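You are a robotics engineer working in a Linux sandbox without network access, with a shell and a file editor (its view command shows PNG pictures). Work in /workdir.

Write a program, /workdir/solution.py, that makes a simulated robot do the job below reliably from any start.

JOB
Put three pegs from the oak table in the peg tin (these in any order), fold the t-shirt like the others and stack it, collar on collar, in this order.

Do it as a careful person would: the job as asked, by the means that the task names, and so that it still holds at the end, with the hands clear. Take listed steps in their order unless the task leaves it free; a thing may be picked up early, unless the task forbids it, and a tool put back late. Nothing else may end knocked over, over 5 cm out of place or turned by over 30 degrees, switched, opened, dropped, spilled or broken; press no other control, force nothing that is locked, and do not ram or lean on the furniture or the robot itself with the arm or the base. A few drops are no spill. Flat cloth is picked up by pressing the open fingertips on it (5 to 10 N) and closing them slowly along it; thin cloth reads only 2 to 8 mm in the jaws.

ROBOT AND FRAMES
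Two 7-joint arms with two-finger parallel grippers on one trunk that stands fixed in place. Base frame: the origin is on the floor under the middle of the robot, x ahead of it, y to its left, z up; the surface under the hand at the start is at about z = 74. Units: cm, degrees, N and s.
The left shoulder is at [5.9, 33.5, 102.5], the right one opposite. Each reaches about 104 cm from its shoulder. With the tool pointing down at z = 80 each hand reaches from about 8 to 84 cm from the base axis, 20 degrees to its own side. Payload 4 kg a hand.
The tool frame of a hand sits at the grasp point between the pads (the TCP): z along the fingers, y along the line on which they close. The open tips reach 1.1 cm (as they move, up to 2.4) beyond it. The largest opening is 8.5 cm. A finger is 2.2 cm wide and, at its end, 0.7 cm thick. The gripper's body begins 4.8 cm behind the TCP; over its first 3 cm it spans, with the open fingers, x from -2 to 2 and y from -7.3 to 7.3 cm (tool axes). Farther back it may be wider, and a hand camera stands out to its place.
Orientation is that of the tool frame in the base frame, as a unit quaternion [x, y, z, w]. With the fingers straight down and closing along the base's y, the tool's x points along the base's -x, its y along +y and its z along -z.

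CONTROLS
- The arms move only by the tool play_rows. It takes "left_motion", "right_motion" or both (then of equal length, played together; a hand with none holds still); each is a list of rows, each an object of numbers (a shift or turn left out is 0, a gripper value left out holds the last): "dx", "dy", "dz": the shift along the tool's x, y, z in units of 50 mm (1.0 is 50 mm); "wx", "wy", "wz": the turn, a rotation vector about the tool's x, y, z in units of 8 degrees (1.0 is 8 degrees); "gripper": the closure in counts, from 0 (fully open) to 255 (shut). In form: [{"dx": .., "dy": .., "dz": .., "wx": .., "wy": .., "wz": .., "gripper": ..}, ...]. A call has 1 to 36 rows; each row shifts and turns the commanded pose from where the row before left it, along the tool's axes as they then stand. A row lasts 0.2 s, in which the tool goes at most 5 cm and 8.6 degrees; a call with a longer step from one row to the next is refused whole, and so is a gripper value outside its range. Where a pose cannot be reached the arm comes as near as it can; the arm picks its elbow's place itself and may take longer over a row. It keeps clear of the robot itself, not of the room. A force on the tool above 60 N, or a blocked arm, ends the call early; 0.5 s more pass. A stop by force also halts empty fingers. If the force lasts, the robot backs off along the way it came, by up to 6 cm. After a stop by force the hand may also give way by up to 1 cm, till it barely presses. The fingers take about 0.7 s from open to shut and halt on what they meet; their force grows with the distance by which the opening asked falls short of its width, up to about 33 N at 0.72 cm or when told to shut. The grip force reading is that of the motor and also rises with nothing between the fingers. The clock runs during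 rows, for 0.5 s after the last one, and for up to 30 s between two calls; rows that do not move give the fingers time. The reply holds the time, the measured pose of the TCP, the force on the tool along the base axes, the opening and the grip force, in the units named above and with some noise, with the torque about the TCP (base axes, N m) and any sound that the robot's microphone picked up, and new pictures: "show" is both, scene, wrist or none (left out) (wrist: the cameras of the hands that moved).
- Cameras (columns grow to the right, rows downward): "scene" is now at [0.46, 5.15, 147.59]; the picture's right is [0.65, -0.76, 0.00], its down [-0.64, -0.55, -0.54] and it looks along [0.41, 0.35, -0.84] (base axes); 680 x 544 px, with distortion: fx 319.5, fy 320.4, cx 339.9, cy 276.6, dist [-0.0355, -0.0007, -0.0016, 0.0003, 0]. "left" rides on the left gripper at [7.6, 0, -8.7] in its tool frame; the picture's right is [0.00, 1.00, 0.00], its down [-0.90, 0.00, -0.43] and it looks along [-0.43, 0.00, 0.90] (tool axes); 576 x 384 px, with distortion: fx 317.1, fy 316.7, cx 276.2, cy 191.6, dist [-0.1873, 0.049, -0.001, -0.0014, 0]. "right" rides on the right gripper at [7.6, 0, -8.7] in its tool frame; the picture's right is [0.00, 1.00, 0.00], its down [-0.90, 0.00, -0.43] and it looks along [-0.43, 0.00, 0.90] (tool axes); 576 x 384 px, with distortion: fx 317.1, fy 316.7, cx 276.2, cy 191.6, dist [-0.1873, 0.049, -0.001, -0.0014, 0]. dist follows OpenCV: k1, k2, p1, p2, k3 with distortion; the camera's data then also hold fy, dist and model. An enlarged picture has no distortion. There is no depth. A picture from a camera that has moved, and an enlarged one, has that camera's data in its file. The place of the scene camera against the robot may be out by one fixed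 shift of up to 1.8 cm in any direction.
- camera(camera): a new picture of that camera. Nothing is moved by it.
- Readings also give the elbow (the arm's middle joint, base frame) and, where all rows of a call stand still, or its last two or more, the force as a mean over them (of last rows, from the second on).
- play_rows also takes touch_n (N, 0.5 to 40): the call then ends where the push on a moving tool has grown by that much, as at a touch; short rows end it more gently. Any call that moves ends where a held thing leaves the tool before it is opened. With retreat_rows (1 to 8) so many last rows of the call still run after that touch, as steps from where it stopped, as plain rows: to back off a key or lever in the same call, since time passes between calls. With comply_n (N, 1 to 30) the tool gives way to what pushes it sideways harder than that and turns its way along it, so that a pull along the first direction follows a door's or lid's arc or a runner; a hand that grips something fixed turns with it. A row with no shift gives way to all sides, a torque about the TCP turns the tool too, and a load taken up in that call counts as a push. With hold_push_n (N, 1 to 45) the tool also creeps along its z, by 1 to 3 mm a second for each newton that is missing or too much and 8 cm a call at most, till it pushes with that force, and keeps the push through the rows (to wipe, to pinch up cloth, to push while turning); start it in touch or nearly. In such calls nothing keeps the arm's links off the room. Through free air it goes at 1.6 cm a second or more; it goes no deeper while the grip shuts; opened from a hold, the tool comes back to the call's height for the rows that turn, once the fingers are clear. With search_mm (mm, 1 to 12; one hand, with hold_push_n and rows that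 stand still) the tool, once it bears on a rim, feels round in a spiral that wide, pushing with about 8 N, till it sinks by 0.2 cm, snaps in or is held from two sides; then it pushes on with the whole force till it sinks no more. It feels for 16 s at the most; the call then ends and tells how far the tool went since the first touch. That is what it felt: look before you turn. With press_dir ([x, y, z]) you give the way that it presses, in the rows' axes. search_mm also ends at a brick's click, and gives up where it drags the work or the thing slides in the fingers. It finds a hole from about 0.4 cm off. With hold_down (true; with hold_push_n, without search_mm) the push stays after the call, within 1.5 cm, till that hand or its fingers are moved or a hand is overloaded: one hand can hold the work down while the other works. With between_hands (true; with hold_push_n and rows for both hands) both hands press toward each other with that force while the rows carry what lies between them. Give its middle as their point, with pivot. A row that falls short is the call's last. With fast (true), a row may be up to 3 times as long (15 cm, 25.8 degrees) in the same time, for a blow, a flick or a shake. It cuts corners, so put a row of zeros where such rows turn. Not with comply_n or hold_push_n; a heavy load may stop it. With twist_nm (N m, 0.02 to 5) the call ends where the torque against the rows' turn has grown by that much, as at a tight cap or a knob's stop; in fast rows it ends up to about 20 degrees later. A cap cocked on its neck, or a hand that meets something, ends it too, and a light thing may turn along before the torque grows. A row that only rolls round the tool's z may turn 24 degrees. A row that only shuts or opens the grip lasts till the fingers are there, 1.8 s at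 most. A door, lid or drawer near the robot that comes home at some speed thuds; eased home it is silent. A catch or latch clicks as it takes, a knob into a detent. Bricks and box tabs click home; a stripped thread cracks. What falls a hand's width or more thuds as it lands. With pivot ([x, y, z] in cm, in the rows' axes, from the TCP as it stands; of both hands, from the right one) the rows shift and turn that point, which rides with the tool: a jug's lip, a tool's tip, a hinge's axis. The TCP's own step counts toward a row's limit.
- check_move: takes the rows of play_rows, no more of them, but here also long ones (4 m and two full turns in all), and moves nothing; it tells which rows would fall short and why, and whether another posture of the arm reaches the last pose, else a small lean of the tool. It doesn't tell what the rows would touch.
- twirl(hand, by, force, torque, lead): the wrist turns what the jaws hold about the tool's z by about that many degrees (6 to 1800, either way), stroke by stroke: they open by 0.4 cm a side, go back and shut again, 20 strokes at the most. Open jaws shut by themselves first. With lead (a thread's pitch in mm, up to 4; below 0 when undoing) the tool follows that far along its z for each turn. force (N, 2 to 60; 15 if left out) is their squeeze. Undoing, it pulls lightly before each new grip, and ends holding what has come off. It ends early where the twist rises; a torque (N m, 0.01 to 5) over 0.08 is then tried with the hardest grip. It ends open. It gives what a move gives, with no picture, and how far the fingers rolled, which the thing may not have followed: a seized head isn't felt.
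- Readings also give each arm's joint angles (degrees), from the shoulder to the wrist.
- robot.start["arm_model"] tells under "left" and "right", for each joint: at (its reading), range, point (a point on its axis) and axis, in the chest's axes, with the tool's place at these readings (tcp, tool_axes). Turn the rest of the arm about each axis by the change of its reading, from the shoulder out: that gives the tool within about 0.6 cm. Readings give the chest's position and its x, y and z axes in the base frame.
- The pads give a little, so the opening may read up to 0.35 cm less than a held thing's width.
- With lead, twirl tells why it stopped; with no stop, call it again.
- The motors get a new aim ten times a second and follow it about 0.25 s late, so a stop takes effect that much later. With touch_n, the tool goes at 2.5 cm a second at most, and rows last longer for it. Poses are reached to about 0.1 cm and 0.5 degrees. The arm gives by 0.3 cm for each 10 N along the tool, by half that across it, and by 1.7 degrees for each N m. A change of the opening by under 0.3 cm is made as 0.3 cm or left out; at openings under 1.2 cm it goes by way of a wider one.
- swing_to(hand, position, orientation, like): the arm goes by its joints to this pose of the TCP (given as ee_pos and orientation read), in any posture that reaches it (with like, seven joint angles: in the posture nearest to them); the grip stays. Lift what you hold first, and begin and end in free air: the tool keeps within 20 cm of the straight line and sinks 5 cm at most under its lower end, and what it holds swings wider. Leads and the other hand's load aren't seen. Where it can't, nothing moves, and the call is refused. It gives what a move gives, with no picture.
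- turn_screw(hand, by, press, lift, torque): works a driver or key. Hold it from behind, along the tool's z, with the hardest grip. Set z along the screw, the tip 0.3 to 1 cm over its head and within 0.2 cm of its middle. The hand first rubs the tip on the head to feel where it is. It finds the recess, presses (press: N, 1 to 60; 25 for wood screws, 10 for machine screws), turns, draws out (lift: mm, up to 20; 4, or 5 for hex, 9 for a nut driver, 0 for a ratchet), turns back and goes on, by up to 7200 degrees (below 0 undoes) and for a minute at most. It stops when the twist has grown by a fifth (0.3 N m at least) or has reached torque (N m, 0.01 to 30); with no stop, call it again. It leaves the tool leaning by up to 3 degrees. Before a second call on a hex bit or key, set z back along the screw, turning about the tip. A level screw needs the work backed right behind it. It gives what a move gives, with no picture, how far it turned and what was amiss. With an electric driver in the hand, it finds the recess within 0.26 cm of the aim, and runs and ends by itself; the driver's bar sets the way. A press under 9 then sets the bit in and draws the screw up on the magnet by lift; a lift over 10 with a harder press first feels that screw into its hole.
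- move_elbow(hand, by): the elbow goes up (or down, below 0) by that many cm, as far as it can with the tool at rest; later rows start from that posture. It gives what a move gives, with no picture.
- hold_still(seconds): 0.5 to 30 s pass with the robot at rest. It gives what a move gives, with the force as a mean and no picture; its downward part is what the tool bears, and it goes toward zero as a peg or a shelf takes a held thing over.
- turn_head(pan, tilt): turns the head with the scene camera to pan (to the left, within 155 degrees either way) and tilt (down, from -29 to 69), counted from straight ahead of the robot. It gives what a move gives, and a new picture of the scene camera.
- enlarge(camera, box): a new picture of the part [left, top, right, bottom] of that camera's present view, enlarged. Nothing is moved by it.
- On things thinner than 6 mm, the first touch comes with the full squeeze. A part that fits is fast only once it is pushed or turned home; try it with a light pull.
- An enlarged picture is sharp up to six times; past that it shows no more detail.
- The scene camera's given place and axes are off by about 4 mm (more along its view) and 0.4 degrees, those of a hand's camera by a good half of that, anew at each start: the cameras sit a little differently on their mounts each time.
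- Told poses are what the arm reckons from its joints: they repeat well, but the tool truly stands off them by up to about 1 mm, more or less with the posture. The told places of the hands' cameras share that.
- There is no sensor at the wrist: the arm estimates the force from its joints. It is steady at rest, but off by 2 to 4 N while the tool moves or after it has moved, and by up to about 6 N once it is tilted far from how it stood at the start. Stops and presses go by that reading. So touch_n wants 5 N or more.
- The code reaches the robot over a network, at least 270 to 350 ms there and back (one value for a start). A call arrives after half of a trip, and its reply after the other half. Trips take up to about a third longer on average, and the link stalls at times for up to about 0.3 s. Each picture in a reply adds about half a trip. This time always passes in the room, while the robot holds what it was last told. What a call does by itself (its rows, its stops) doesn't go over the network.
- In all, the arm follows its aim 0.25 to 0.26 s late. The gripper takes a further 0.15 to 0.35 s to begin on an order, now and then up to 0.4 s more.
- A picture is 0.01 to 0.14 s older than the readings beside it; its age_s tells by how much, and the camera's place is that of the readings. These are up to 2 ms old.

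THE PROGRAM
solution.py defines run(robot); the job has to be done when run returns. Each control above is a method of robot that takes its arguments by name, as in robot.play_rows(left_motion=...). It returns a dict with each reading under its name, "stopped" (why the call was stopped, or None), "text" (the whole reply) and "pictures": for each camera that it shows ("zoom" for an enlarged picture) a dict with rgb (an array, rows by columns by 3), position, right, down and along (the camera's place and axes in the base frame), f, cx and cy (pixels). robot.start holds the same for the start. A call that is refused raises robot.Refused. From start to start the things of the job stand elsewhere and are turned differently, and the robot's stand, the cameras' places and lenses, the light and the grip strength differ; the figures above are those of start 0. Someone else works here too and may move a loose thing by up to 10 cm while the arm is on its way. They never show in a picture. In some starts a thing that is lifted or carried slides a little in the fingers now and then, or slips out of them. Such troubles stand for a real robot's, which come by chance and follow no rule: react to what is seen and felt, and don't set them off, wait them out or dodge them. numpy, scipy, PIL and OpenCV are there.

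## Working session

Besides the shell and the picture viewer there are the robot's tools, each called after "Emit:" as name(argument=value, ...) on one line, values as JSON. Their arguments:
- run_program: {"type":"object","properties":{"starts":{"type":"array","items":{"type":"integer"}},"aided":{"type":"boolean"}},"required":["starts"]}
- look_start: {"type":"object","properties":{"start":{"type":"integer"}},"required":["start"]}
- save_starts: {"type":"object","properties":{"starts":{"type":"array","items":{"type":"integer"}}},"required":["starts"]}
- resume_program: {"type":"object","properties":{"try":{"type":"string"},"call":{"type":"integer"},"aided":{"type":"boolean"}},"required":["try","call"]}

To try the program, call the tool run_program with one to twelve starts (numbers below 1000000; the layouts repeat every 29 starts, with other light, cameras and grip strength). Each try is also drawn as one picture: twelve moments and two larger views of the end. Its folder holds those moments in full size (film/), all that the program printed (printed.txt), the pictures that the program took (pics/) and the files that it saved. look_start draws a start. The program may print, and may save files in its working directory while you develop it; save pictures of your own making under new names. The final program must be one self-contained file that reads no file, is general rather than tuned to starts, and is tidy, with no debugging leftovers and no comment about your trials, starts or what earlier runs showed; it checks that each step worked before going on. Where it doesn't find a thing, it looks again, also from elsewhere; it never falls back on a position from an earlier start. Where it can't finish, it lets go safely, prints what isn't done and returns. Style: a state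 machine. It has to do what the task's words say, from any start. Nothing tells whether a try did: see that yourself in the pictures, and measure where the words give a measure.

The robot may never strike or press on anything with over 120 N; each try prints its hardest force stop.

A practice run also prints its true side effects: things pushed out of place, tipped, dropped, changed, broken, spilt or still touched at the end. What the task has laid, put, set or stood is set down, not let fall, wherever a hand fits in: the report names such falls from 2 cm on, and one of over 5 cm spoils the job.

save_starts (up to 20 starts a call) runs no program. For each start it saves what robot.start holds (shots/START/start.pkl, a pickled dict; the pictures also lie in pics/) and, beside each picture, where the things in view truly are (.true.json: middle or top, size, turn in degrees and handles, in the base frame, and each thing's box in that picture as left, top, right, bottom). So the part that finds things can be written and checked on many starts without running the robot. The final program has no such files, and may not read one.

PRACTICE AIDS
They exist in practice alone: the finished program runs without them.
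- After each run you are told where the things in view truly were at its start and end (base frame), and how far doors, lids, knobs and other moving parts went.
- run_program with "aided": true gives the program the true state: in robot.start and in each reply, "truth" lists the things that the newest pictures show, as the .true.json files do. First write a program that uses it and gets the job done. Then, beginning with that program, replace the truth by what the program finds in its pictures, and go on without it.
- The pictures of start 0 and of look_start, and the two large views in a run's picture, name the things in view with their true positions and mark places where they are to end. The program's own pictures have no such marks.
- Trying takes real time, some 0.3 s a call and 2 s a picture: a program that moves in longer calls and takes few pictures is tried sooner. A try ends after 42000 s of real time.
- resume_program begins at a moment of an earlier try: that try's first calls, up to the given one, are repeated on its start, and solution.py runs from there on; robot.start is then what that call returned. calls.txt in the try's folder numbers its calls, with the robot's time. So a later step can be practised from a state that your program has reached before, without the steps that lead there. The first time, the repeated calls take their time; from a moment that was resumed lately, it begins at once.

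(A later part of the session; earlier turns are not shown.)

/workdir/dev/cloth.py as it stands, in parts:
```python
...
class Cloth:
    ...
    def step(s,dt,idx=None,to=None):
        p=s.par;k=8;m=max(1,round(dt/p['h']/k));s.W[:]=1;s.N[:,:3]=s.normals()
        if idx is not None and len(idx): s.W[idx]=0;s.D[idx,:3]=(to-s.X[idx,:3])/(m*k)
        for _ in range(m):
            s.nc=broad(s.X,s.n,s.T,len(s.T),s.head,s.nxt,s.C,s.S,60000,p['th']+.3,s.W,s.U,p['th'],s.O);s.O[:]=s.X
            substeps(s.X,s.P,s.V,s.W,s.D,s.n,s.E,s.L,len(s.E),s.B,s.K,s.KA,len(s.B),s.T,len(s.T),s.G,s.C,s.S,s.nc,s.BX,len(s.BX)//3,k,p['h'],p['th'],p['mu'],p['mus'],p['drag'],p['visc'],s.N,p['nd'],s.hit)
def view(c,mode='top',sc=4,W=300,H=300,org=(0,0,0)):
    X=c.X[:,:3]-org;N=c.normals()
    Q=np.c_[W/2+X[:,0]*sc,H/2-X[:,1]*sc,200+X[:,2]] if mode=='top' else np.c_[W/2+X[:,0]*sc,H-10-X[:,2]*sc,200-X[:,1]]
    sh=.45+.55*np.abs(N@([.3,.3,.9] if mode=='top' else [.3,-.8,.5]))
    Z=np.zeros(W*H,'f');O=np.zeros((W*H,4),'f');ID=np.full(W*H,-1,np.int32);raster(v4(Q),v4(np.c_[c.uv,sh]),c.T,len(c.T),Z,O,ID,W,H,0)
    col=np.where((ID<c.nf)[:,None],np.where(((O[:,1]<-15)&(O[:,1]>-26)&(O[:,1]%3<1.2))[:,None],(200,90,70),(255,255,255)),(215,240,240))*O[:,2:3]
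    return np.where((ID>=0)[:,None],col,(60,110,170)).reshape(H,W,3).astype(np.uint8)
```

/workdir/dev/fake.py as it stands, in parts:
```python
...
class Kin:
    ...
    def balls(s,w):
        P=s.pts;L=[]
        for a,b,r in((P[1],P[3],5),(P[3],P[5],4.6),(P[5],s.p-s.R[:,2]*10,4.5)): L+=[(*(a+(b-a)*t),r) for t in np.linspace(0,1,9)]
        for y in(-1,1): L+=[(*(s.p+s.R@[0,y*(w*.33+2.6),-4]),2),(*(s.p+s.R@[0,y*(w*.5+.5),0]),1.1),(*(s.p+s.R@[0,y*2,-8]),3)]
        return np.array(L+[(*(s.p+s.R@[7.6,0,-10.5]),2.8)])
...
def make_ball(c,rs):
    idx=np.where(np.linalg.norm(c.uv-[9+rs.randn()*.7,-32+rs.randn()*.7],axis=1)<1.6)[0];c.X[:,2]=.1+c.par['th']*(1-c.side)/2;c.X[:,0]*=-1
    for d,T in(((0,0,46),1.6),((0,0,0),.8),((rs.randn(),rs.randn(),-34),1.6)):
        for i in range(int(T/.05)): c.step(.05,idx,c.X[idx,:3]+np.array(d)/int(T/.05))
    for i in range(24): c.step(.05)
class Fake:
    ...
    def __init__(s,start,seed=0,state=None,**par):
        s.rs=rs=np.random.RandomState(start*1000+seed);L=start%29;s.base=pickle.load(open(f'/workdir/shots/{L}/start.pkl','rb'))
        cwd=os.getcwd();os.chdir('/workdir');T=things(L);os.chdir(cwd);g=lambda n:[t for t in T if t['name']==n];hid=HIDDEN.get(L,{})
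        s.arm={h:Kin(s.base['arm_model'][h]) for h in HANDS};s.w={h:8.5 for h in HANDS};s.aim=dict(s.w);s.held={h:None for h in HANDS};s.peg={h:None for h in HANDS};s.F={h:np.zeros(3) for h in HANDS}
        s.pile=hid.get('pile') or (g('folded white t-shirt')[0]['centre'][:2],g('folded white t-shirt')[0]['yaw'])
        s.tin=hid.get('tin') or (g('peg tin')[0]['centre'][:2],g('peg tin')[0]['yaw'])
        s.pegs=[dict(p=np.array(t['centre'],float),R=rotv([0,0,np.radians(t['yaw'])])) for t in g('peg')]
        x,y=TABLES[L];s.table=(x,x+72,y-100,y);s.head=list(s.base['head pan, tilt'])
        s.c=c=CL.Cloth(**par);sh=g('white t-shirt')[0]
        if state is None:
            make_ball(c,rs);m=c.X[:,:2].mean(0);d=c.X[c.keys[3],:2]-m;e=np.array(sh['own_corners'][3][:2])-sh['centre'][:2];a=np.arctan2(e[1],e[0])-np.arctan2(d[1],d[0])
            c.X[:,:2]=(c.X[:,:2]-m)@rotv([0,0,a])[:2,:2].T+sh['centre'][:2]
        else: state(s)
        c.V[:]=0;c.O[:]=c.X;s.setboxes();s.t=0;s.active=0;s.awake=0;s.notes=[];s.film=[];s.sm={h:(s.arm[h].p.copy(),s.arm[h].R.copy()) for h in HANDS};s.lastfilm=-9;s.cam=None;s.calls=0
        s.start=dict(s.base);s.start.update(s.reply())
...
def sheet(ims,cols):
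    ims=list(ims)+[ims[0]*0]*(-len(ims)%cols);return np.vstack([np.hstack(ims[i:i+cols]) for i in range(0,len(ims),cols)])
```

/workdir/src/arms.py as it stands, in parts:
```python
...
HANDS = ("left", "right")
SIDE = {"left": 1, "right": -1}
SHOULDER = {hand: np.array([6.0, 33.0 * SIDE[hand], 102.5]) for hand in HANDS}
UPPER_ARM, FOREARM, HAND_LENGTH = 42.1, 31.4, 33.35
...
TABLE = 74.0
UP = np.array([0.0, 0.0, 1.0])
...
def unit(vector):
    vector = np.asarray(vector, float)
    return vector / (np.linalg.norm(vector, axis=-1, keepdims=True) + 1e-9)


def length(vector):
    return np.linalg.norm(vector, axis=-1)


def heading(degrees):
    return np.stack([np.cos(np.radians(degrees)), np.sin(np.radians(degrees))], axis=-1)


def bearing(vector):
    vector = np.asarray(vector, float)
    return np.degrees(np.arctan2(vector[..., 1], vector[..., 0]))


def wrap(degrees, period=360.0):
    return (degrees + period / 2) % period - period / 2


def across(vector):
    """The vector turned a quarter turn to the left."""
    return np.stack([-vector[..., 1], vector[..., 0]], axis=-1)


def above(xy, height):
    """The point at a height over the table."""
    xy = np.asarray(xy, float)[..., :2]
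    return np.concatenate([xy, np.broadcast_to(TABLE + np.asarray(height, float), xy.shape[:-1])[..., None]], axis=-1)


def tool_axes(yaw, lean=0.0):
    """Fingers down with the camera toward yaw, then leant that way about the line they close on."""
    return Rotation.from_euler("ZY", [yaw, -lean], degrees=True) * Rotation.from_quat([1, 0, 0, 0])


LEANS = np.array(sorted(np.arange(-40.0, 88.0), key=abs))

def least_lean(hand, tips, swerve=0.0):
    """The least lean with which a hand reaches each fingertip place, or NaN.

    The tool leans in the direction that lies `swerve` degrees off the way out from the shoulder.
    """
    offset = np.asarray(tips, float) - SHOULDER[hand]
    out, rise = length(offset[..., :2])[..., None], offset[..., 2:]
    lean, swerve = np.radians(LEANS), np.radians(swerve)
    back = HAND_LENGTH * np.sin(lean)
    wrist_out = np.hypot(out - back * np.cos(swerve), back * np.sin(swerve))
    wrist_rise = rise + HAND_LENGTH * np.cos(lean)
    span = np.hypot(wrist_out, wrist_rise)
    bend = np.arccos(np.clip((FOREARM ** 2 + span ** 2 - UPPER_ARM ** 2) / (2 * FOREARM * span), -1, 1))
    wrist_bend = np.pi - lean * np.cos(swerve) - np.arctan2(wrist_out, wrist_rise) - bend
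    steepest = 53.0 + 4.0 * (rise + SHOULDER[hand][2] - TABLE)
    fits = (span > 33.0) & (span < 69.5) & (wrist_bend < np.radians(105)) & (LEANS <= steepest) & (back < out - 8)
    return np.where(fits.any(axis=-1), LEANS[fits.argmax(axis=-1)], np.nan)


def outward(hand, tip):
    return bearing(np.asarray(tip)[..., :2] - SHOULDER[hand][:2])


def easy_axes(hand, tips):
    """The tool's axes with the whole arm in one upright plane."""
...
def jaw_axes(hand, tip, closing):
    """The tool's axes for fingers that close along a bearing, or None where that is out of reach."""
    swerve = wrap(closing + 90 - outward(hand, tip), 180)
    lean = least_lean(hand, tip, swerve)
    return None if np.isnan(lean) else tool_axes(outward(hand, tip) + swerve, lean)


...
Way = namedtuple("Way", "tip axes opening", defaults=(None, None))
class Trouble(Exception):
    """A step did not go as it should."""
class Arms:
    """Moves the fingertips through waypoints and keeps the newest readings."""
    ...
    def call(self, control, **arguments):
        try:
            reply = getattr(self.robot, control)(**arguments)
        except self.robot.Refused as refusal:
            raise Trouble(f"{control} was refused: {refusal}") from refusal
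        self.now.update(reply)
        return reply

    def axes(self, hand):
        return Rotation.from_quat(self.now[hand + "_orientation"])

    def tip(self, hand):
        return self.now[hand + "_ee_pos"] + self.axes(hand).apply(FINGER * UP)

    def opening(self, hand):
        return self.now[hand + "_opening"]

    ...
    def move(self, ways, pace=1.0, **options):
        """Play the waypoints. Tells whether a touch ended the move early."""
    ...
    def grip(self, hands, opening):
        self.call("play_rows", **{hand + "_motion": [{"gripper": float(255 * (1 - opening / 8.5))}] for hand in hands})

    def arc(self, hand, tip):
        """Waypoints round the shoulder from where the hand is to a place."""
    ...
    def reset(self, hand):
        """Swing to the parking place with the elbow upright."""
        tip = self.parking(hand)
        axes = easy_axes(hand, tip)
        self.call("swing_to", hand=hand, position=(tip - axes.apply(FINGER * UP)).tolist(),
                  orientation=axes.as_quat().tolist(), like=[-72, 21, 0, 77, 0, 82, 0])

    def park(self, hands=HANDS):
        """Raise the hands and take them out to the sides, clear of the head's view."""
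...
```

View /workdir/tmp/a.png

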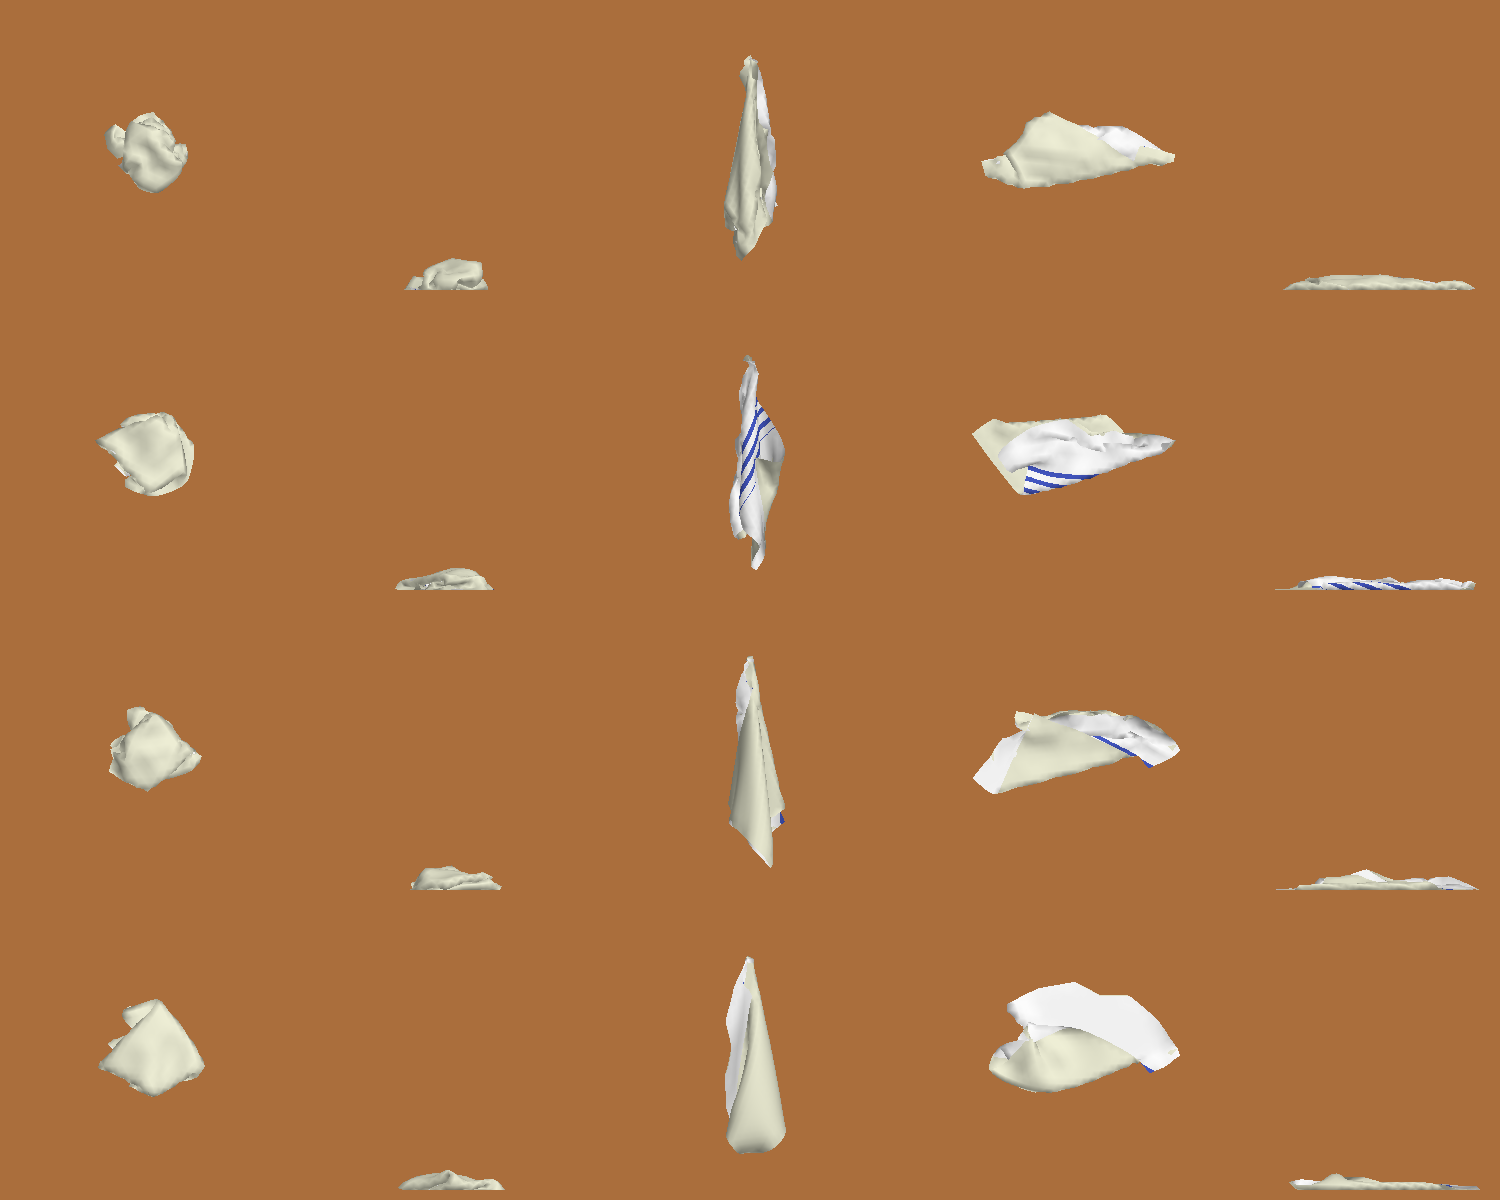

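```bash
cd /workdir; sed -i 's/^PAR=.*/PAR=dict(h=1\/1600,th=.24,mu=.7,mus=.8,drag=1.5,visc=.05,bend=.0012,nd=.05,step=1.8)/' dev/cloth.py
cat > dev/trace.py <<'E'

# ---- development only: log every call
import time as _time, pickle as _pickle
_LOG=open('log.txt','w');_T0=_time.time();_N=[0]
def log(*a): print(*a,file=_LOG,flush=True)
_plain=Arms.call
def _traced(self,control,**k):
    r=_plain(self,control,**k);_N[0]+=1
    if any(p for p in r.get('pictures',{}).values()): _pickle.dump(dict(self.now,pictures=r['pictures']),open(f'st{_N[0]:03d}.pkl','wb'))
    n=len(k.get('left_motion',k.get('right_motion',[])))
    if 'left_ee_pos' in r:
        log(f"#{_N[0]} {control}{n or ''} {[a for a in k if not a.endswith('motion')] if n else ''} t={r['t']} real={_time.time()-_T0:.0f}",*[f"{h[0]}:{self.tip(h).round(1).tolist()} ln{np.degrees(np.arccos(-self.axes(h).apply(UP)[2])):.0f} j3={r[h+'_joint angles'][2]:.0f} F{r[h+'_contact_force']} o{r[h+'_opening']}" for h in HANDS if not n or h+'_motion' in k],(r['stopped'] or '')[:70])
        ex=[l for l in r['text'].split('\n') if l and not l.startswith(('t:','left_','right_','chest','head','left joints','right joints','stopped in'))]
        if ex: log('    ',ex)
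    else: log(f"#{_N[0]} {control}")
    return r
Arms.call=_traced
E
cat > dev/exp2.py <<'E'

import sys
def V(*a): return np.array(a,float)
class Exp(Arms):
    def thing(s,n): return [t for t in s.now['truth'] if t['name']==n]
    def K(s): t=s.thing('white t-shirt')[0];return {**{i+1:V(*p[:2]) for i,p in enumerate(t['own_corners'])},'n':V(*t['neck'][:2]),'c':V(*t['centre'][:2])}
    def say(s,tag):
        t=s.thing('white t-shirt')[0];K=s.K()
        log('  SHIRT',tag,t['own_corners'],t['neck'],'open',t['lies_open'],'top',t['top_z'],' '.join(f'{a}{b}={length(K[a]-K[b]):.1f}' for a,b in((1,2),(3,4),(1,4),(2,3),(2,4),(1,3))),[(k,v) for k,v in t.items() if k not in('own_corners','neck','lies_open','top_z','name','centre','box')])
    def look(s,tag):
        s.park();s.call('camera',camera='scene');s.say(tag)
        s.pic=s.call('enlarge',camera='scene',box=[150,110,530,414])['pictures']['zoom']
    def pinch(s,spots,axes={},w=None,base=0):
        w=w or s.o['w']
        s.move({h:[x._replace(opening=w) for x in s.arc(h,above(p,base+16))] for h,p in spots.items()},1.5)
        s.move({h:[Way(above(p,base+9),axes.get(h)),Way(above(p,base+2.2),axes.get(h))] for h,p in spots.items()})
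        s.move({h:[Way(above(p,base-.3),axes.get(h))] for h,p in spots.items()},.2,touch_n=6)
        n=s.o['n'];rows=[{}]*(3 if len(spots)>1 else 1)+[{'gripper':float(255*(1-x/8.5)),'dx':.002*(-1)**i} for i,x in enumerate(np.linspace(w,0,n+1)[1:])]+[{'dx':.002},{'dx':-.002}]
        s.call('play_rows',hold_push_n=7,**{h+'_motion':rows for h in spots})
        return all(s.opening(h)>.08 for h in spots)
    def grab(s,spots,**k):
        for i in range(2):
            if s.pinch(spots,**k): return
            log('MISS');s.let_go({h:[] for h in spots});s.o=dict(s.o,n=6,w=4.5);s.look('miss')
        raise Trouble('no cloth')
    def let_go(s,ways,pace=1.,**k):
        W={}
        for h,w in ways.items():
            e=w[-1] if w else Way(s.tip(h),s.axes(h));ax=e.axes or easy_axes(h,e.tip)
            W[h]=w+[Way(e.tip+UP*.05*i,e.axes,3.5) for i in range(1,6)]+[Way(e.tip+UP*3.5,e.axes),Way(e.tip+UP*8,e.axes)]
        s.move(W,pace,**k)
    def lay(s,ends,way,drop,drag,pace=1.,first=()):
        s.let_go({h:[f[h] for f in first]+[Way(above(e-way*(drop+drag),drop+2)),Way(above(e-way*drag*.6,3)),Way(above(e,.8))] for h,e in ends.items()},pace)
    def hoist(s,mid,d,H,stretch=True):
        at=lambda d:{h:[Way(above(mid+V(0,SIDE[h]*d/2),H))] for h in HANDS}
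        s.move({h:[Way(above(s.tip(h),10))]+at(d)[h] for h in HANDS},1.5)
        if stretch:
            s.move(at(min(62,d+22)),.3,touch_n=5,show='scene');d=length(s.tip('left')-s.tip('right'));s.say(f'taut {d:.1f}');d-=s.o['slack']
        return d
    def inset(s,i,by=2.2):
        K=s.K();return K[i]+unit(K['c']-K[i])*by
    def pair(s,a,b):
        P=sorted([s.inset(a),s.inset(b)],key=lambda p:-bearing(p));s.grab(dict(zip(HANDS,P)));return length(P[0]-P[1])
    def striped(s):
        if not s.pic: return s.robot.striped()
        K=s.K();c=s.pic;P=above(K['c']+np.mgrid[-13:13:.3,-13:13:.3].reshape(2,-1).T,.5)-c['position'];w=P@c['along']
        px=c['rgb'][np.clip(c['cy']+c['f']*(P@c['down'])/w,0,543).astype(int),np.clip(c['cx']+c['f']*(P@c['right'])/w,0,679).astype(int)].astype(float)
        b=(px[:,2]>px[:,0]*1.12).mean();log('blue',b);return b>.03
    def frame(s):
        K=s.K();o=(K[1]+K[2])/2;u=unit(K[1]-K[2]);v=across(u);v=v*np.sign(v@(K['n']-o));return o,u,v
    def nearest(s,*ps): return min(HANDS,key=lambda h:max(length(p-SHOULDER[h][:2]) for p in ps))
    def over(s,moves,rise=.55,axes={},end=1.6):
        s.grab({h:p for h,(p,q) in moves.items()},axes=axes)
        s.let_go({h:[Way(above(p+(q-p)*f,z*(rise*length(q-p)/2)+1+(end-1)*f)) for f,z in((.12,.5),(.33,.92),(.55,1),(.8,.62),(1,0))] for h,(p,q) in moves.items()})
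    def wrists(s,c):
        s.move({h:s.arc(h,above(c+V(-8,SIDE[h]*13),36)) for h in HANDS},1.5)
        s.move({h:[Way(s.tip(h),tool_axes(outward(h,s.tip(h)),max(25,least_lean(h,s.tip(h)))),0)] for h in HANDS},show='wrist')
    def pegs(s):
        tin=s.thing('dolly tin')[0]
        for k,off in enumerate((-1.5,1.5,0)):
            s.call('camera',camera='scene');tin=s.thing('dolly tin')[0]
            peg=[t for t in s.thing('peg') if length(V(*t['centre'][:2])-tin['top'][:2])>7][0]
            p=V(*peg['centre'][:2]);q=V(*tin['top'][:2])+off*heading(tin['yaw']+90);h=s.nearest(p,q)
            s.move({h:[x._replace(opening=4.5) for x in s.arc(h,above(p,17))]},1.5,show='both')
            peg=min([t for t in s.thing('peg') if length(V(*t['centre'][:2])-tin['top'][:2])>7],key=lambda t:length(V(*t['centre'][:2])-p));p=V(*peg['centre'][:2])
            A=jaw_axes(h,above(p,.3),peg['yaw']+90)
            if A is None or A.apply(UP)[2]>-.99:
                h=s.nearest(p);s.park();A=jaw_axes(h,above(p,.3),peg['yaw']+90);s.move({h:[x._replace(opening=4.5) for x in s.arc(h,above(p,17))]},1.5)
            s.move({h:[Way(above(p,10),A),Way(above(p,.3),A)]});s.grip([h],0)
            B=jaw_axes(h,above(q,.6),tin['yaw']+90)
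            if B is None or B.apply(UP)[2]>-.97: q=V(36,-42-4*k) if h=='right' else V(88,30-5*k);B=None
            s.move({h:[Way(above(p,15),A),Way(above(q,15),B)]},show='wrist');s.move({h:[Way(above(q,3),B)]});s.move({h:[Way(above(q,-.2),B)]},.15,touch_n=6);s.grip([h],2.6)
            s.move({h:[Way(above(q,15),B)]});s.park()
OPT={53.8:dict(w=4.,n=4,slack=3,side='sh',half='collar',carry=1,pace=1.),
     52.4:dict(w=3.,n=2,slack=2,side='hs',half='hem',carry=1,pace=1.),
     50.5:dict(w=4.,n=1,slack=3,side='two',half='collar',carry=2,pace=1.6),
     53.3:dict(w=3.,n=4,slack=2,side='mid',half='hem',carry=2,pace=1.),
     57.8:dict(w=4.,n=2,slack=3,side='two',half='hem',carry=1,pace=1.6),
     54.7:dict(w=3.5,n=3,slack=2,side='sh',half='collar',carry=2,pace=1.)}
def unfold(g,x0,y0):
    X=V(1,0);pace=g.o['pace']
    g.grab({'left':g.inset(4,1.5)})
    g.lay({'left':V(46,y0+25)},V(0,1),52,6,pace,first=[{'left':Way(above(g.tip('left'),25))}]);g.look('A')
    for it in range(4):
        K=g.K();D=lambda a,b:length(K[a]-K[b])
        if D(1,2)>24 and min(D(1,3),D(2,4))>40 and min(D(1,4),D(2,3))>22: break
        if it==0: a=4;b=max((2,3),key=lambda i:D(4,i))
        elif min(D(3,1),D(3,2),D(4,1),D(4,2))>7: a,b=3,4
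        else: a,b=max(((1,3),(2,4),(1,4),(2,3),(3,4)),key=lambda e:min(D(i,j) for i in e for j in(1,2,3,4) if j!=i))
        log('PAIR',a,b);d=g.pair(a,b);d=g.hoist(V(x0+5,y0),min(d,46)-2,41)
        g.lay({h:V(x0+49,y0+SIDE[h]*d/2) for h in HANDS},X,38,6,pace);g.look(f'B{a}{b}')
    else: raise Trouble('not open')
    for it in range(2):
        face=g.striped();o,u,v=g.frame();away=face==(v[0]>0)
        d=g.pair(1,2);d=g.hoist(V(x0+2 if away else x0+55,y0),min(d,26),49)+1.5
        g.lay({h:V(x0+53 if away else x0+5,y0+SIDE[h]*d/2) for h in HANDS},X if away else -X,46,5,pace);g.look('D')
        if not g.striped(): break
    g.wrists(g.K()['c']);g.park()
    K=g.K();o,u,v=g.frame()
    if length(K[3]-K[4])<48.5:
        P=sorted([g.inset(3),g.inset(4)],key=lambda p:-bearing(p));g.grab(dict(zip(HANDS,P)))
        e=lambda r,z:{h:[Way(above(o+u*np.sign(u@(p-o))*r+v*(v@(K['n']-o)-8.5),z))] for h,p in zip(HANDS,P)}
        g.move(e(20,3));g.move(e(29,2),.3,touch_n=4);g.say('sleeves taut');r=length(g.tip('left')-g.tip('right'))/2
        g.let_go(e(r-.8,.8));g.look('E');g.wrists(g.K()['c']);g.park()
def fold(g):
    K=g.K();o,u,v=g.frame();L=v@(K['n']-o)+2;half=10.6;mode=g.o['side'];W=length(K[1]-K[2])/2
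    at=lambda a,b:o+u*a+v*b;uv=lambda p:(u@(p-o),v@(p-o))
    for sg,ih,isl in((1,1,4),(-1,2,3)):
        def mv(p,extra=0): a,b=uv(p);return p,at(sg*(2*half-extra)-a,b)
        K=g.K();hem=lambda:mv(g.K()[ih]-u*sg*1.6+v*2,1);sl=lambda:mv(g.K()[isl]-u*sg*3.5-v*2.5)
        if mode=='two':
            M=sorted([hem(),sl()],key=lambda m:m[0][0]);M=M if uv(K[ih])[0]*u[1]+o[1]>15 else M[::-1]
            try: g.over(dict(zip(HANDS,M)))
            except Trouble as e: log('TWO failed',e);g.let_go({h:[] for h in HANDS});mode='sh'
            g.look('F2')
        if mode!='two':
            for f in {'sh':(sl,hem),'hs':(hem,sl),'mid':(lambda:mv(at(sg*(W-1.6),L*.5),1),sl,hem)}[mode]:
                m=f()
                if length(m[0]-m[1])<3 or (uv(m[0])[0]-uv(m[1])[0])*sg<0: log('skip');continue
                g.over({g.nearest(*m):m});g.look('F')
    g.wrists(g.K()['c']);g.park();K=g.K();bn=uv(K['n'])[1];bh=(uv(K[1])[1]+uv(K[2])[1])/2
    b0,b1=(bn-2.5,bh+2.5) if g.o['half']=='collar' else (bh+2,bn-1.5)
    M=sorted([(at(sg*8.3,b0),at(sg*8.3,b1)) for sg in(1,-1)],key=lambda m:-m[0][1]);g.over(dict(zip(HANDS,M)),.75,end=2.6);g.look('G');g.wrists(g.K()['c']);g.park()
    K=g.K();pile=max(g.thing('folded white t-shirt'),key=lambda t:t['centre'][2]);pv=heading(pile['yaw']+90);pc=V(*pile['centre'][:2])
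    toward=v if g.o['half']=='collar' else -v;grip=at(0,(bn+bh+2)/2)-toward*2.2;end=pc-pv*9.8
    if (toward[0]>0)==(g.o['half']=='collar'): turn=True
    else: turn=False
    if g.o['carry']==2 and not turn:
        g.grab({h:grip+V(0,SIDE[h]*8) for h in HANDS});E={h:end+across(pv)*SIDE[h]*8 for h in HANDS}
        g.let_go({h:[Way(above(g.tip(h),29)),Way(above(e+pv*25,29)),Way(above(e+pv*2,8)),Way(above(e,5.6))] for h,e in E.items()})
    else:
        h='right';A=jaw_axes(h,above(grip,0),bearing(v));g.grab({h:grip},axes={h:A},w=5)
        yaw=bearing(A.apply([1,0,0]));spin=wrap(bearing(pv)-bearing(v*(1 if g.o['half']=='hem' else 1)),360) if g.o['half']=='collar' else wrap(bearing(pv)-bearing(v),360)
        spin=wrap(bearing(pv)-bearing(toward)+(180 if g.o['half']=='collar' else 0));y2=yaw+spin
        log('yaws',yaw,spin,outward(h,end));B=tool_axes(y2);mid=(grip+end)/2
        way=[Way(above(grip,28),A),Way(above(mid,29),tool_axes(outward(h,mid)+(wrap(yaw-outward(h,grip))+wrap(y2-outward(h,end)))/2))]
        g.let_go({h:way+[Way(above(end+pv*24,29),Rotation.from_rotvec(np.append(-across(pv),0)*.6)*B),Way(above(end+pv*2,8),B),Way(above(end,5.6),B)]})
    g.look('H');g.move({'right':g.arc('right',above(pc-V(8,0),30))},1.5,show='wrist');g.park()
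def run(robot):
    g=Exp(robot);c=pickle_start(robot);g.o=OPT[c];log(g.o)
    try:
        for h in HANDS: g.reset(h)
        g.call('turn_head',pan=5,tilt=55);g.pegs();g.look('start')
        unfold(g,25. if c==57.8 else 22.,20.);fold(g)
    except Trouble as e:
        log('TROUBLE',e);print(e)
        try: g.let_go({h:[] for h in HANDS});g.look('end')
        except Trouble: pass
def pickle_start(robot): return getattr(robot,'key',None) if hasattr(robot,'striped') else [t for t in robot.start['truth'] if t['name']=='white t-shirt'][0]['centre'][0]
E
cat > dev/dry.py <<'E'
import sys,os,time,importlib.util,traceback
sys.path.insert(0,'/workdir/dev')
from fake import *
def load(path):
    sp=importlib.util.spec_from_file_location('sol',path);m=importlib.util.module_from_spec(sp);sp.loader.exec_module(m);return m
def one(start):
    d=f'/workdir/tmp/dry{start}';os.makedirs(d,exist_ok=True);t=time.time();f=Fake(start);os.chdir(d)
    f.key={19:53.8,20:52.4,16:50.5,21:53.3,17:57.8,7:54.7}[start]
    def striped():
        X=f.c.X[:,:3];T=f.c.T[:f.c.nf];return np.cross(X[T[:,1]]-X[T[:,0]],X[T[:,2]]-X[T[:,0]])[:,2].sum()>0
    f.striped=striped
    try: load('/workdir/solution.py').run(f)
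    except Exception: traceback.print_exc()
    print(start,'t',round(f.t),'active',round(f.active),'real',round(time.time()-t),f.notes,flush=True);return f.film
if __name__=='__main__':
    from multiprocessing import Pool
    F=Pool(2).map(one,list(map(int,sys.argv[1:])),1);n=max(map(len,F));cols=7 if n<=14 else 8
    im=np.vstack([sheet(f,cols) for f in F if f]);cv2.imwrite('/workdir/tmp/a.png',im)
E
cat src/arms.py dev/trace.py dev/exp2.py > solution.py; export OMP_NUM_THREADS=1 OPENBLAS_NUM_THREADS=1; python dev/dry.py 19 20; grep -v "^#" tmp/dry19/log.txt | cut -c1-250
```

```text
force
20 t 46 active 0 real 3 [(32.9, 'peg fell 2.5'), (43.9, 'FORCE STOP')]
a hand fell short
19 t 217 active 48 real 40 [(215.1, 'hand out of reach: would meet the other arm')]
{'w': 4.0, 'n': 4, 'slack': 3, 'side': 'sh', 'half': 'collar', 'carry': 1, 'pace': 1.0}
  SHIRT start [[55.7, 8.7, 75.6], [59.3, 11.4, 74.1], [58.1, 18.1, 74.1], [56.6, 5.3, 74.1]] [52.5, 12.7, 74.5] open 0 top 82.1 12=4.5 34=12.9 14=3.5 23=6.8 24=6.7 13=9.7 []
  SHIRT A [[45.3, 42.0, 76.1], [47.5, 28.6, 75.5], [44.3, 6.2, 74.1], [46.9, 39.9, 76.4]] [48.3, 23.7, 74.6] open 0 top 79.2 12=13.6 34=33.8 14=2.6 23=22.6 24=11.3 13=35.8 []
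PAIR 4 3
  SHIRT taut 31.3 [[26.4, 37.7, 113.2], [29.5, 28.8, 113.8], [26.5, 3.5, 114.3], [27.8, 36.0, 116.2]] [30.0, 23.4, 112.4] open 0 top 118.5 12=9.4 34=32.5 14=2.2 23=25.5 24=7.4 13=34.2 []
  SHIRT B43 [[66.8, 36.7, 76.8], [71.9, 26.4, 75.1], [70.4, 3.9, 74.1], [69.9, 35.1, 76.9]] [69.7, 22.5, 74.1] open 0 top 80.3 12=11.5 34=31.2 14=3.5 23=22.5 24=8.9 13=33.0 []
PAIR 2 3
  SHIRT taut 21.8 [[26.8, 34.1, 105.8], [29.1, 31.3, 116.8], [26.9, 8.4, 115.4], [29.1, 32.6, 107.8]] [28.5, 27.6, 114.4] open 0 top 118.0 12=3.6 34=24.3 14=2.7 23=23.0 24=1.3 13=25.7 []
  SHIRT B23 [[61.1, 35.5, 75.4], [71.9, 30.2, 75.6], [70.7, 8.5, 74.1], [63.2, 33.2, 74.5]] [71.1, 26.4, 74.1] open 0 top 79.3 12=12.0 34=25.8 14=3.1 23=21.7 24=9.2 13=28.7 []
PAIR 2 3
  SHIRT taut 20.0 [[25.7, 33.4, 106.7], [29.6, 29.0, 116.7], [27.0, 9.4, 115.3], [29.3, 32.5, 108.8]] [27.5, 27.2, 115.3] open 0 top 118.3 12=5.9 34=23.2 14=3.7 23=19.8 24=3.5 13=24.0 []
  SHIRT B23 [[59.6, 32.9, 76.5], [71.6, 27.4, 75.1], [70.2, 10.4, 74.1], [62.9, 32.9, 74.1]] [68.5, 26.3, 74.4] open 0 top 79.6 12=13.2 34=23.7 14=3.3 23=17.1 24=10.3 13=24.9 []
PAIR 2 3
     ['hand out of reach: would meet the other arm']
TROUBLE a hand fell short
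     ['hand out of reach: would meet the other arm']/workdir/solution.py:227: RuntimeWarning: invalid value encountered in arccos
  log(f"#{_N[0]} {control}{n or ''} {[a for a in k if not a.endswith('motion')] if n else ''} t={r['t']} real={_time.time()-_T0:.0f}",*[f"{h[0]}:{self.tip(h).round(1).tolist()} ln{np.degrees(np.arccos(-self.axes(h).apply(UP)[2])):.0f} j3={r[h+'_joint angles'][2]:.0f} F{r[h+'_contact_force']} o{r[h+'_opening']}" for h in HANDS if not n or h+'_motion' in k],(r['stopped'] or '')[:70])
/workdir/solution.py:227: RuntimeWarning: invalid value encountered in arccos
  log(f"#{_N[0]} {control}{n or ''} {[a for a in k if not a.endswith('motion')] if n else ''} t={r['t']} real={_time.time()-_T0:.0f}",*[f"{h[0]}:{self.tip(h).round(1).tolist()} ln{np.degrees(np.arccos(-self.axes(h).apply(UP)[2])):.0f} j3={r[h+'_joint angles'][2]:.0f} F{r[h+'_contact_force']} o{r[h+'_opening']}" for h in HANDS if not n or h+'_motion' in k],(r['stopped'] or '')[:70])
```

View /workdir/tmp/a.png

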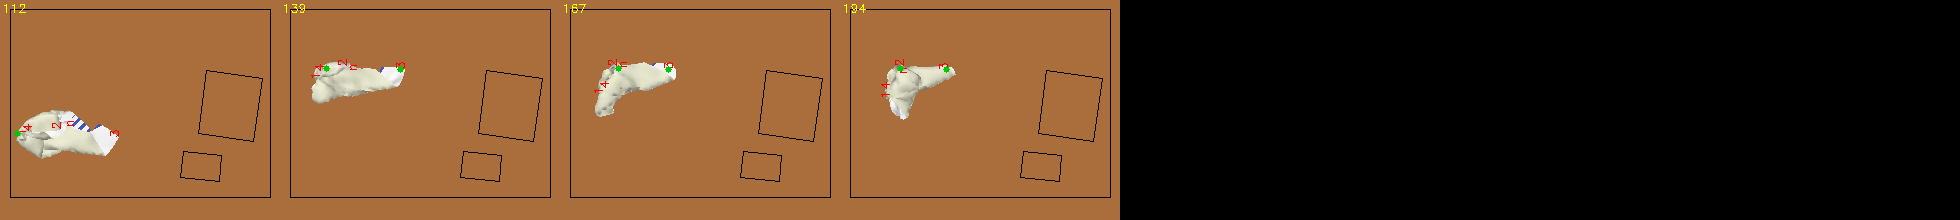

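```bash
cd /workdir; python - <<'E'
s=open('src/arms.py').read()
a=s.index('def least_lean');b=s.index('def outward')
s=s[:a]+'''def leans_that_reach(hand, tips, swerve=0.0):
    """For each fingertip place, which of LEANS the arm can hold there.

    The tool leans in the direction that lies `swerve` degrees off the way out from the shoulder.
    """
    offset = np.asarray(tips, float) - SHOULDER[hand]
    out, rise = length(offset[..., :2])[..., None], offset[..., 2:]
    lean, swerve = np.radians(LEANS), np.radians(swerve)
    back = HAND_LENGTH * np.sin(lean)
    wrist_out = np.hypot(out - back * np.cos(swerve), back * np.sin(swerve))
    wrist_rise = rise + HAND_LENGTH * np.cos(lean)
    span = np.hypot(wrist_out, wrist_rise)
    bend = np.arccos(np.clip((FOREARM ** 2 + span ** 2 - UPPER_ARM ** 2) / (2 * FOREARM * span), -1, 1))
    wrist_bend = np.pi - lean * np.cos(swerve) - np.arctan2(wrist_out, wrist_rise) - bend
    flattest = 53.0 + 4.0 * (rise + SHOULDER[hand][2] - TABLE)
    return (span > 31.0) & (span < 69.5) & (wrist_bend < np.radians(105)) & (LEANS <= flattest) & (back < out - 8)


def least(leans):
    return np.where(leans.any(axis=-1), LEANS[leans.argmax(axis=-1)], np.nan)


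def least_lean(hand, tips, swerve=0.0):
    """The least lean with which a hand reaches each fingertip place, or NaN."""
    return least(leans_that_reach(hand, tips, swerve))


'''+s[b:]
open('src/arms.py','w').write(s)
s=open('dev/exp2.py').read()
a=s.index('    def pegs(s):');b=s.index('OPT=')
s=s[:a]+'''    def plan(s,p,yaw,q,qyaw,cap):
        C=[]
        for h in HANDS:
            sq=wrap(qyaw-outward(h,q),180);mq=leans_that_reach(h,above(q,.3),sq)&leans_that_reach(h,above(q,12),sq)&(abs(LEANS)<=cap)
            for sl in(0,15,-15,30,-30,40,-40):
                sp=wrap(yaw+sl-outward(h,p),180);l=least(mq&leans_that_reach(h,above(p,.3),sp)&leans_that_reach(h,above(p,10),sp))
                if not np.isnan(l): C.append((abs(l)+abs(sl)*1.5+.01*length(p-SHOULDER[h][:2]),h,tool_axes(outward(h,p)+sp,l),tool_axes(outward(h,q)+sq,l),sl))
        return min(C,key=lambda c:c[0]) if C else None
    def pegs(s):
        k=0;last=None
        for it in range(8):
            s.call('camera',camera='scene');tin=s.thing('dolly tin')[0];out=lambda:[t for t in s.thing('peg') if length(V(*t['centre'][:2])-tin['top'][:2])>7]
            if not out(): return
            peg=out()[0];p=V(*peg['centre'][:2])
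            def mk():
                q=V(*tin['top'][:2])+(-1.4,1.4,0)[k%3]*heading(tin['yaw']+90);P=s.plan(p,peg['yaw'],q,tin['yaw'],25)
                return (P,q,1) if P else (s.plan(p,peg['yaw'],V(36,5),0,50),V(36,5),0)
            P,q,home=mk();h=P[1]
            s.move({h:[x._replace(opening=4.5) for x in s.arc(h,above(p,17))]},1.5,show='both')
            peg=min(out(),key=lambda t:length(V(*t['centre'][:2])-p))
            if length(V(*peg['centre'][:2])-p)>1: log('peg moved');s.park();continue
            _,h,A,B,sl=P
            s.move({h:[Way(above(p,9),A,4.5+abs(sl)/20),Way(above(p,.3+abs(A.apply(UP)[:2]).max()*1.1),A)]});s.grip([h],0)
            s.move({h:[Way(above(p,10),A),Way(above((p+q)/2,15)),Way(above(q,12),B)]},show='wrist');s.move({h:[Way(above(q,3.5),B)]});s.move({h:[Way(above(q,-.2),B)]},.15,touch_n=6);s.grip([h],2.6)
            s.move({h:[Way(above(q,12),B)]});s.park();k+=home
'''+s[b:]
open('dev/exp2.py','w').write(s)
s=open('dev/fake.py').read()
s=s.replace("make_ball(c,rs);m=","B=np.load('/workdir/dev/balls.npy');c.X[:]=B[(start+seed*7)%len(B)];m=")
s=s.replace("[9+rs.randn()*.7,-32+rs.randn()*.7]","[rs.uniform(-10,10),rs.uniform(-38,-22)]")
open('dev/fake.py','w').write(s)
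s=open('dev/trace.py').read().replace("np.arccos(-self.axes(h).apply(UP)[2])","np.arccos(min(1,-self.axes(h).apply(UP)[2]))");open('dev/trace.py','w').write(s)
E
cat > dev/balls.py <<'E'
import sys;sys.path.insert(0,'/workdir/dev')
from fake import *
def one(i):
    c=CL.Cloth();make_ball(c,np.random.RandomState(i));c.X[:,:2]-=c.X[:,:2].mean(0);k=c.keys[3]
    near=np.linalg.norm(c.X[:,:2]-c.X[k,:2]*.88,axis=1)<2.6;far=np.linalg.norm(c.uv[near]-c.uv[k],axis=1).max()
    return c.X,far,CL.view(c,W=150,H=150)
if __name__=='__main__':
    from multiprocessing import Pool
    R=Pool(2).map(one,range(60));G=[r for r in R if r[1]<11];print(len(G));np.save('/workdir/dev/balls.npy',[r[0] for r in G]);np.save('/workdir/dev/balls_all.npy',[r[0] for r in R])
    cv2.imwrite('/workdir/tmp/b.png',sheet([r[2] for r in G],8))
E
export OMP_NUM_THREADS=1 OPENBLAS_NUM_THREADS=1; python dev/balls.py
cat src/arms.py dev/trace.py dev/exp2.py > solution.py; python dev/dry.py 19 20; grep -v "^#" tmp/dry19/log.txt | cut -c1-250
```

```text
0
{'w': 4.0, 'n': 4, 'slack': 3, 'side': 'sh', 'half': 'collar', 'carry': 1, 'pace': 1.0}
  SHIRT start [[55.7, 8.7, 75.6], [59.3, 11.4, 74.1], [58.1, 18.1, 74.1], [56.6, 5.3, 74.1]] [52.5, 12.7, 74.5] open 0 top 82.1 12=4.5 34=12.9 14=3.5 23=6.8 24=6.7 13=9.7 []
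  SHIRT A [[45.3, 42.0, 76.1], [47.5, 28.6, 75.5], [44.3, 6.2, 74.1], [46.9, 39.9, 76.4]] [48.3, 23.7, 74.6] open 0 top 79.2 12=13.6 34=33.8 14=2.6 23=22.6 24=11.3 13=35.8 []
PAIR 4 3
  SHIRT taut 31.3 [[26.4, 37.7, 113.2], [29.5, 28.8, 113.8], [26.5, 3.5, 114.3], [27.8, 36.0, 116.2]] [30.0, 23.4, 112.4] open 0 top 118.5 12=9.4 34=32.5 14=2.2 23=25.5 24=7.4 13=34.2 []
  SHIRT B43 [[66.8, 36.7, 76.8], [71.9, 26.4, 75.1], [70.4, 3.9, 74.1], [69.9, 35.1, 76.9]] [69.7, 22.5, 74.1] open 0 top 80.3 12=11.5 34=31.2 14=3.5 23=22.5 24=8.9 13=33.0 []
PAIR 2 3
  SHIRT taut 21.8 [[26.8, 34.1, 105.8], [29.1, 31.3, 116.8], [26.9, 8.4, 115.4], [29.1, 32.6, 107.8]] [28.5, 27.6, 114.4] open 0 top 118.0 12=3.6 34=24.3 14=2.7 23=23.0 24=1.3 13=25.7 []
  SHIRT B23 [[61.1, 35.5, 75.4], [71.9, 30.2, 75.6], [70.7, 8.5, 74.1], [63.2, 33.2, 74.5]] [71.1, 26.4, 74.1] open 0 top 79.3 12=12.0 34=25.8 14=3.1 23=21.7 24=9.2 13=28.7 []
PAIR 2 3
  SHIRT taut 20.0 [[25.7, 33.4, 106.7], [29.6, 29.0, 116.7], [27.0, 9.4, 115.3], [29.3, 32.5, 108.8]] [27.5, 27.2, 115.3] open 0 top 118.3 12=5.9 34=23.2 14=3.7 23=19.8 24=3.5 13=24.0 []
  SHIRT B23 [[59.6, 32.9, 76.5], [71.6, 27.4, 75.1], [70.2, 10.4, 74.1], [62.9, 32.9, 74.1]] [68.5, 26.3, 74.4] open 0 top 79.6 12=13.2 34=23.7 14=3.3 23=17.1 24=10.3 13=24.9 []
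PAIR 2 3
     ['hand out of reach: would meet the other arm']
TROUBLE a hand fell short
     ['hand out of reach: would meet the other arm']Traceback (most recent call last):
  File "/workdir/dev/balls.py", line 10, in <module>
    cv2.imwrite('/workdir/tmp/b.png',sheet([r[2] for r in G],8))
                                     ~~~~~^^^^^^^^^^^^^^^^^^^^^
  File "/workdir/dev/fake.py", line 200, in sheet
    ims=list(ims)+[ims[0]*0]*(-len(ims)%cols);return np.vstack([np.hstack(ims[i:i+cols]) for i in range(0,len(ims),cols)])
                   ~~~^^^
IndexError: list index out of range
multiprocessing.pool.RemoteTraceback: 
"""
Traceback (most recent call last):
  File "/workdir/dev/dry.py", line 7, in one
    d=f'/workdir/tmp/dry{start}';os.makedirs(d,exist_ok=True);t=time.time();f=Fake(start);os.chdir(d)
                                                                              ~~~~^^^^^^^
  File "/workdir/dev/fake.py", line 58, in __init__
    B=np.load('/workdir/dev/balls.npy');c.X[:]=B[(start+seed*7)%len(B)];m=c.X[:,:2].mean(0);d=c.X[c.keys[3],:2]-m;e=np.array(sh['own_corners'][3][:2])-sh['centre'][:2];a=np.arctan2(e[1],e[0])-np.arctan2(d[1],d[0])
                                                 ~~~~~~~~~~~~~~^~~~~~~
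ZeroDivisionError: integer modulo by zero
"""

The above exception was the direct cause of the following exception:

Traceback (most recent call last):
  File "/workdir/dev/dry.py", line 17, in <module>
    F=Pool(2).map(one,list(map(int,sys.argv[1:])),1);n=max(map(len,F));cols=7 if n<=14 else 8
ZeroDivisionError: integer modulo by zero
```

View /workdir/tmp/a.png

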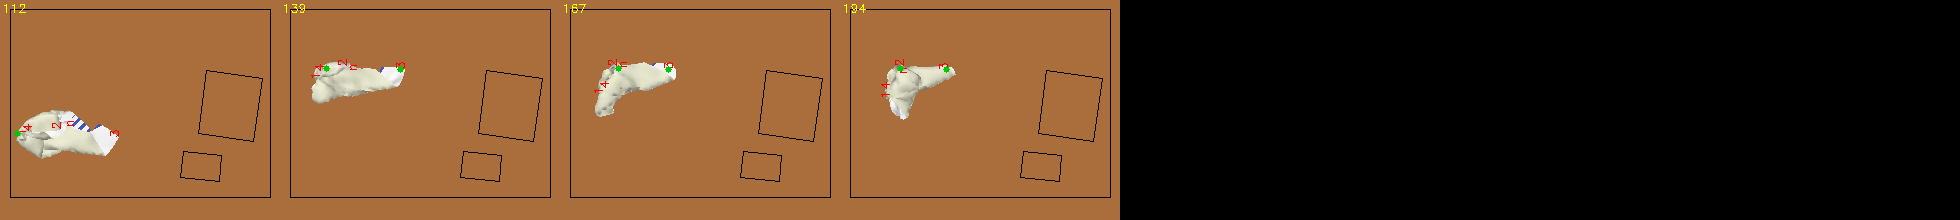

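```bash
cd /workdir; cat > dev/balls2.py <<'E'
import sys;sys.path.insert(0,'/workdir/dev')
from fake import *
A=np.load('/workdir/dev/balls_all.npy')
def one(i):
    c=CL.Cloth();c.X[:]=A[i];c.O[:]=c.X;k=c.keys[3];u=c.X[k,:2]/np.linalg.norm(c.X[k,:2]);idx=np.where(np.linalg.norm(c.uv-c.uv[k],axis=1)<1)[0]
    for j in range(50):
        c.step(.05,idx,c.X[idx,:3]+[*(u*.5),(.4-c.X[k,2])*.2])
        near=np.linalg.norm(c.X[:,:2]-(c.X[k,:2]-u*2),axis=1)<3.5
        if np.linalg.norm(c.uv[near]-c.uv[k],axis=1).max()<11: break
    for j in range(12): c.step(.05)
    c.X[:,:2]-=c.X[:,:2].mean(0)
    return c.X,np.linalg.norm(c.X[k,:2]),CL.view(c,W=150,H=150)
if __name__=='__main__':
    from multiprocessing import Pool
    R=Pool(2).map(one,range(60));G=[r for r in R if r[1]<18];print(len(G));np.save('/workdir/dev/balls.npy',[r[0] for r in G])
    cv2.imwrite('/workdir/tmp/b.png',sheet([r[2] for r in G],12))
E
export OMP_NUM_THREADS=1 OPENBLAS_NUM_THREADS=1; python dev/balls2.py
python dev/dry.py 19 20; grep -v "^#" tmp/dry19/log.txt | cut -c1-220
```

```text
53
a hand fell short
19 t 195 active 39 real 32 [(193.0, 'hand out of reach: would meet the other arm')]
not open
20 t 248 active 52 real 44 []
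{'w': 4.0, 'n': 4, 'slack': 3, 'side': 'sh', 'half': 'collar', 'carry': 1, 'pace': 1.0}
  SHIRT start [[58.1, -0.8, 74.1], [54.2, 24.0, 74.1], [50.3, 24.1, 74.1], [59.2, -2.3, 74.3]] [47.3, 17.4, 74.1] open 0 top 79.3 12=25.1 34=27.9 14=1.9 23=3.9 24=26.8 13=26.1 []
  SHIRT A [[46.0, 42.9, 76.7], [38.1, 21.5, 74.9], [43.8, 5.3, 74.6], [46.7, 43.1, 75.6]] [41.3, 24.1, 76.1] open 0 top 78.9 12=22.8 34=37.9 14=0.7 23=17.2 24=23.2 13=37.7 []
PAIR 4 3
  SHIRT taut 40.8 [[26.8, 40.6, 116.3], [23.5, 18.9, 111.3], [27.4, -1.4, 114.7], [27.6, 40.9, 115.8]] [25.4, 20.3, 113.7] open 0 top 117.5 12=21.9 34=42.3 14=0.9 23=20.7 24=22.4 13=42.0 []
  SHIRT B43 [[69.6, 40.1, 76.4], [64.6, 18.8, 77.0], [70.7, -0.8, 74.1], [70.0, 39.7, 75.3]] [68.0, 20.4, 76.7] open 0 top 79.5 12=21.9 34=40.5 14=0.6 23=20.5 24=21.6 13=40.9 []
PAIR 2 3
  SHIRT taut 20.9 [[28.0, 34.7, 98.0], [26.2, 28.9, 117.3], [26.9, 8.8, 115.3], [28.3, 32.7, 98.3]] [26.9, 31.3, 115.9] open 0 top 119.8 12=6.1 34=23.9 14=2.0 23=20.1 24=4.3 13=25.9 []
  SHIRT B23 [[54.0, 32.6, 74.2], [70.9, 25.4, 78.5], [70.4, 8.1, 74.1], [53.9, 31.4, 75.0]] [70.3, 29.0, 77.2] open 0 top 80.5 12=18.4 34=28.6 14=1.2 23=17.3 24=18.0 13=29.5 []
PAIR 2 3
     ['hand out of reach: would meet the other arm']
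TROUBLE a hand fell short
     ['hand out of reach: would meet the other arm']
```

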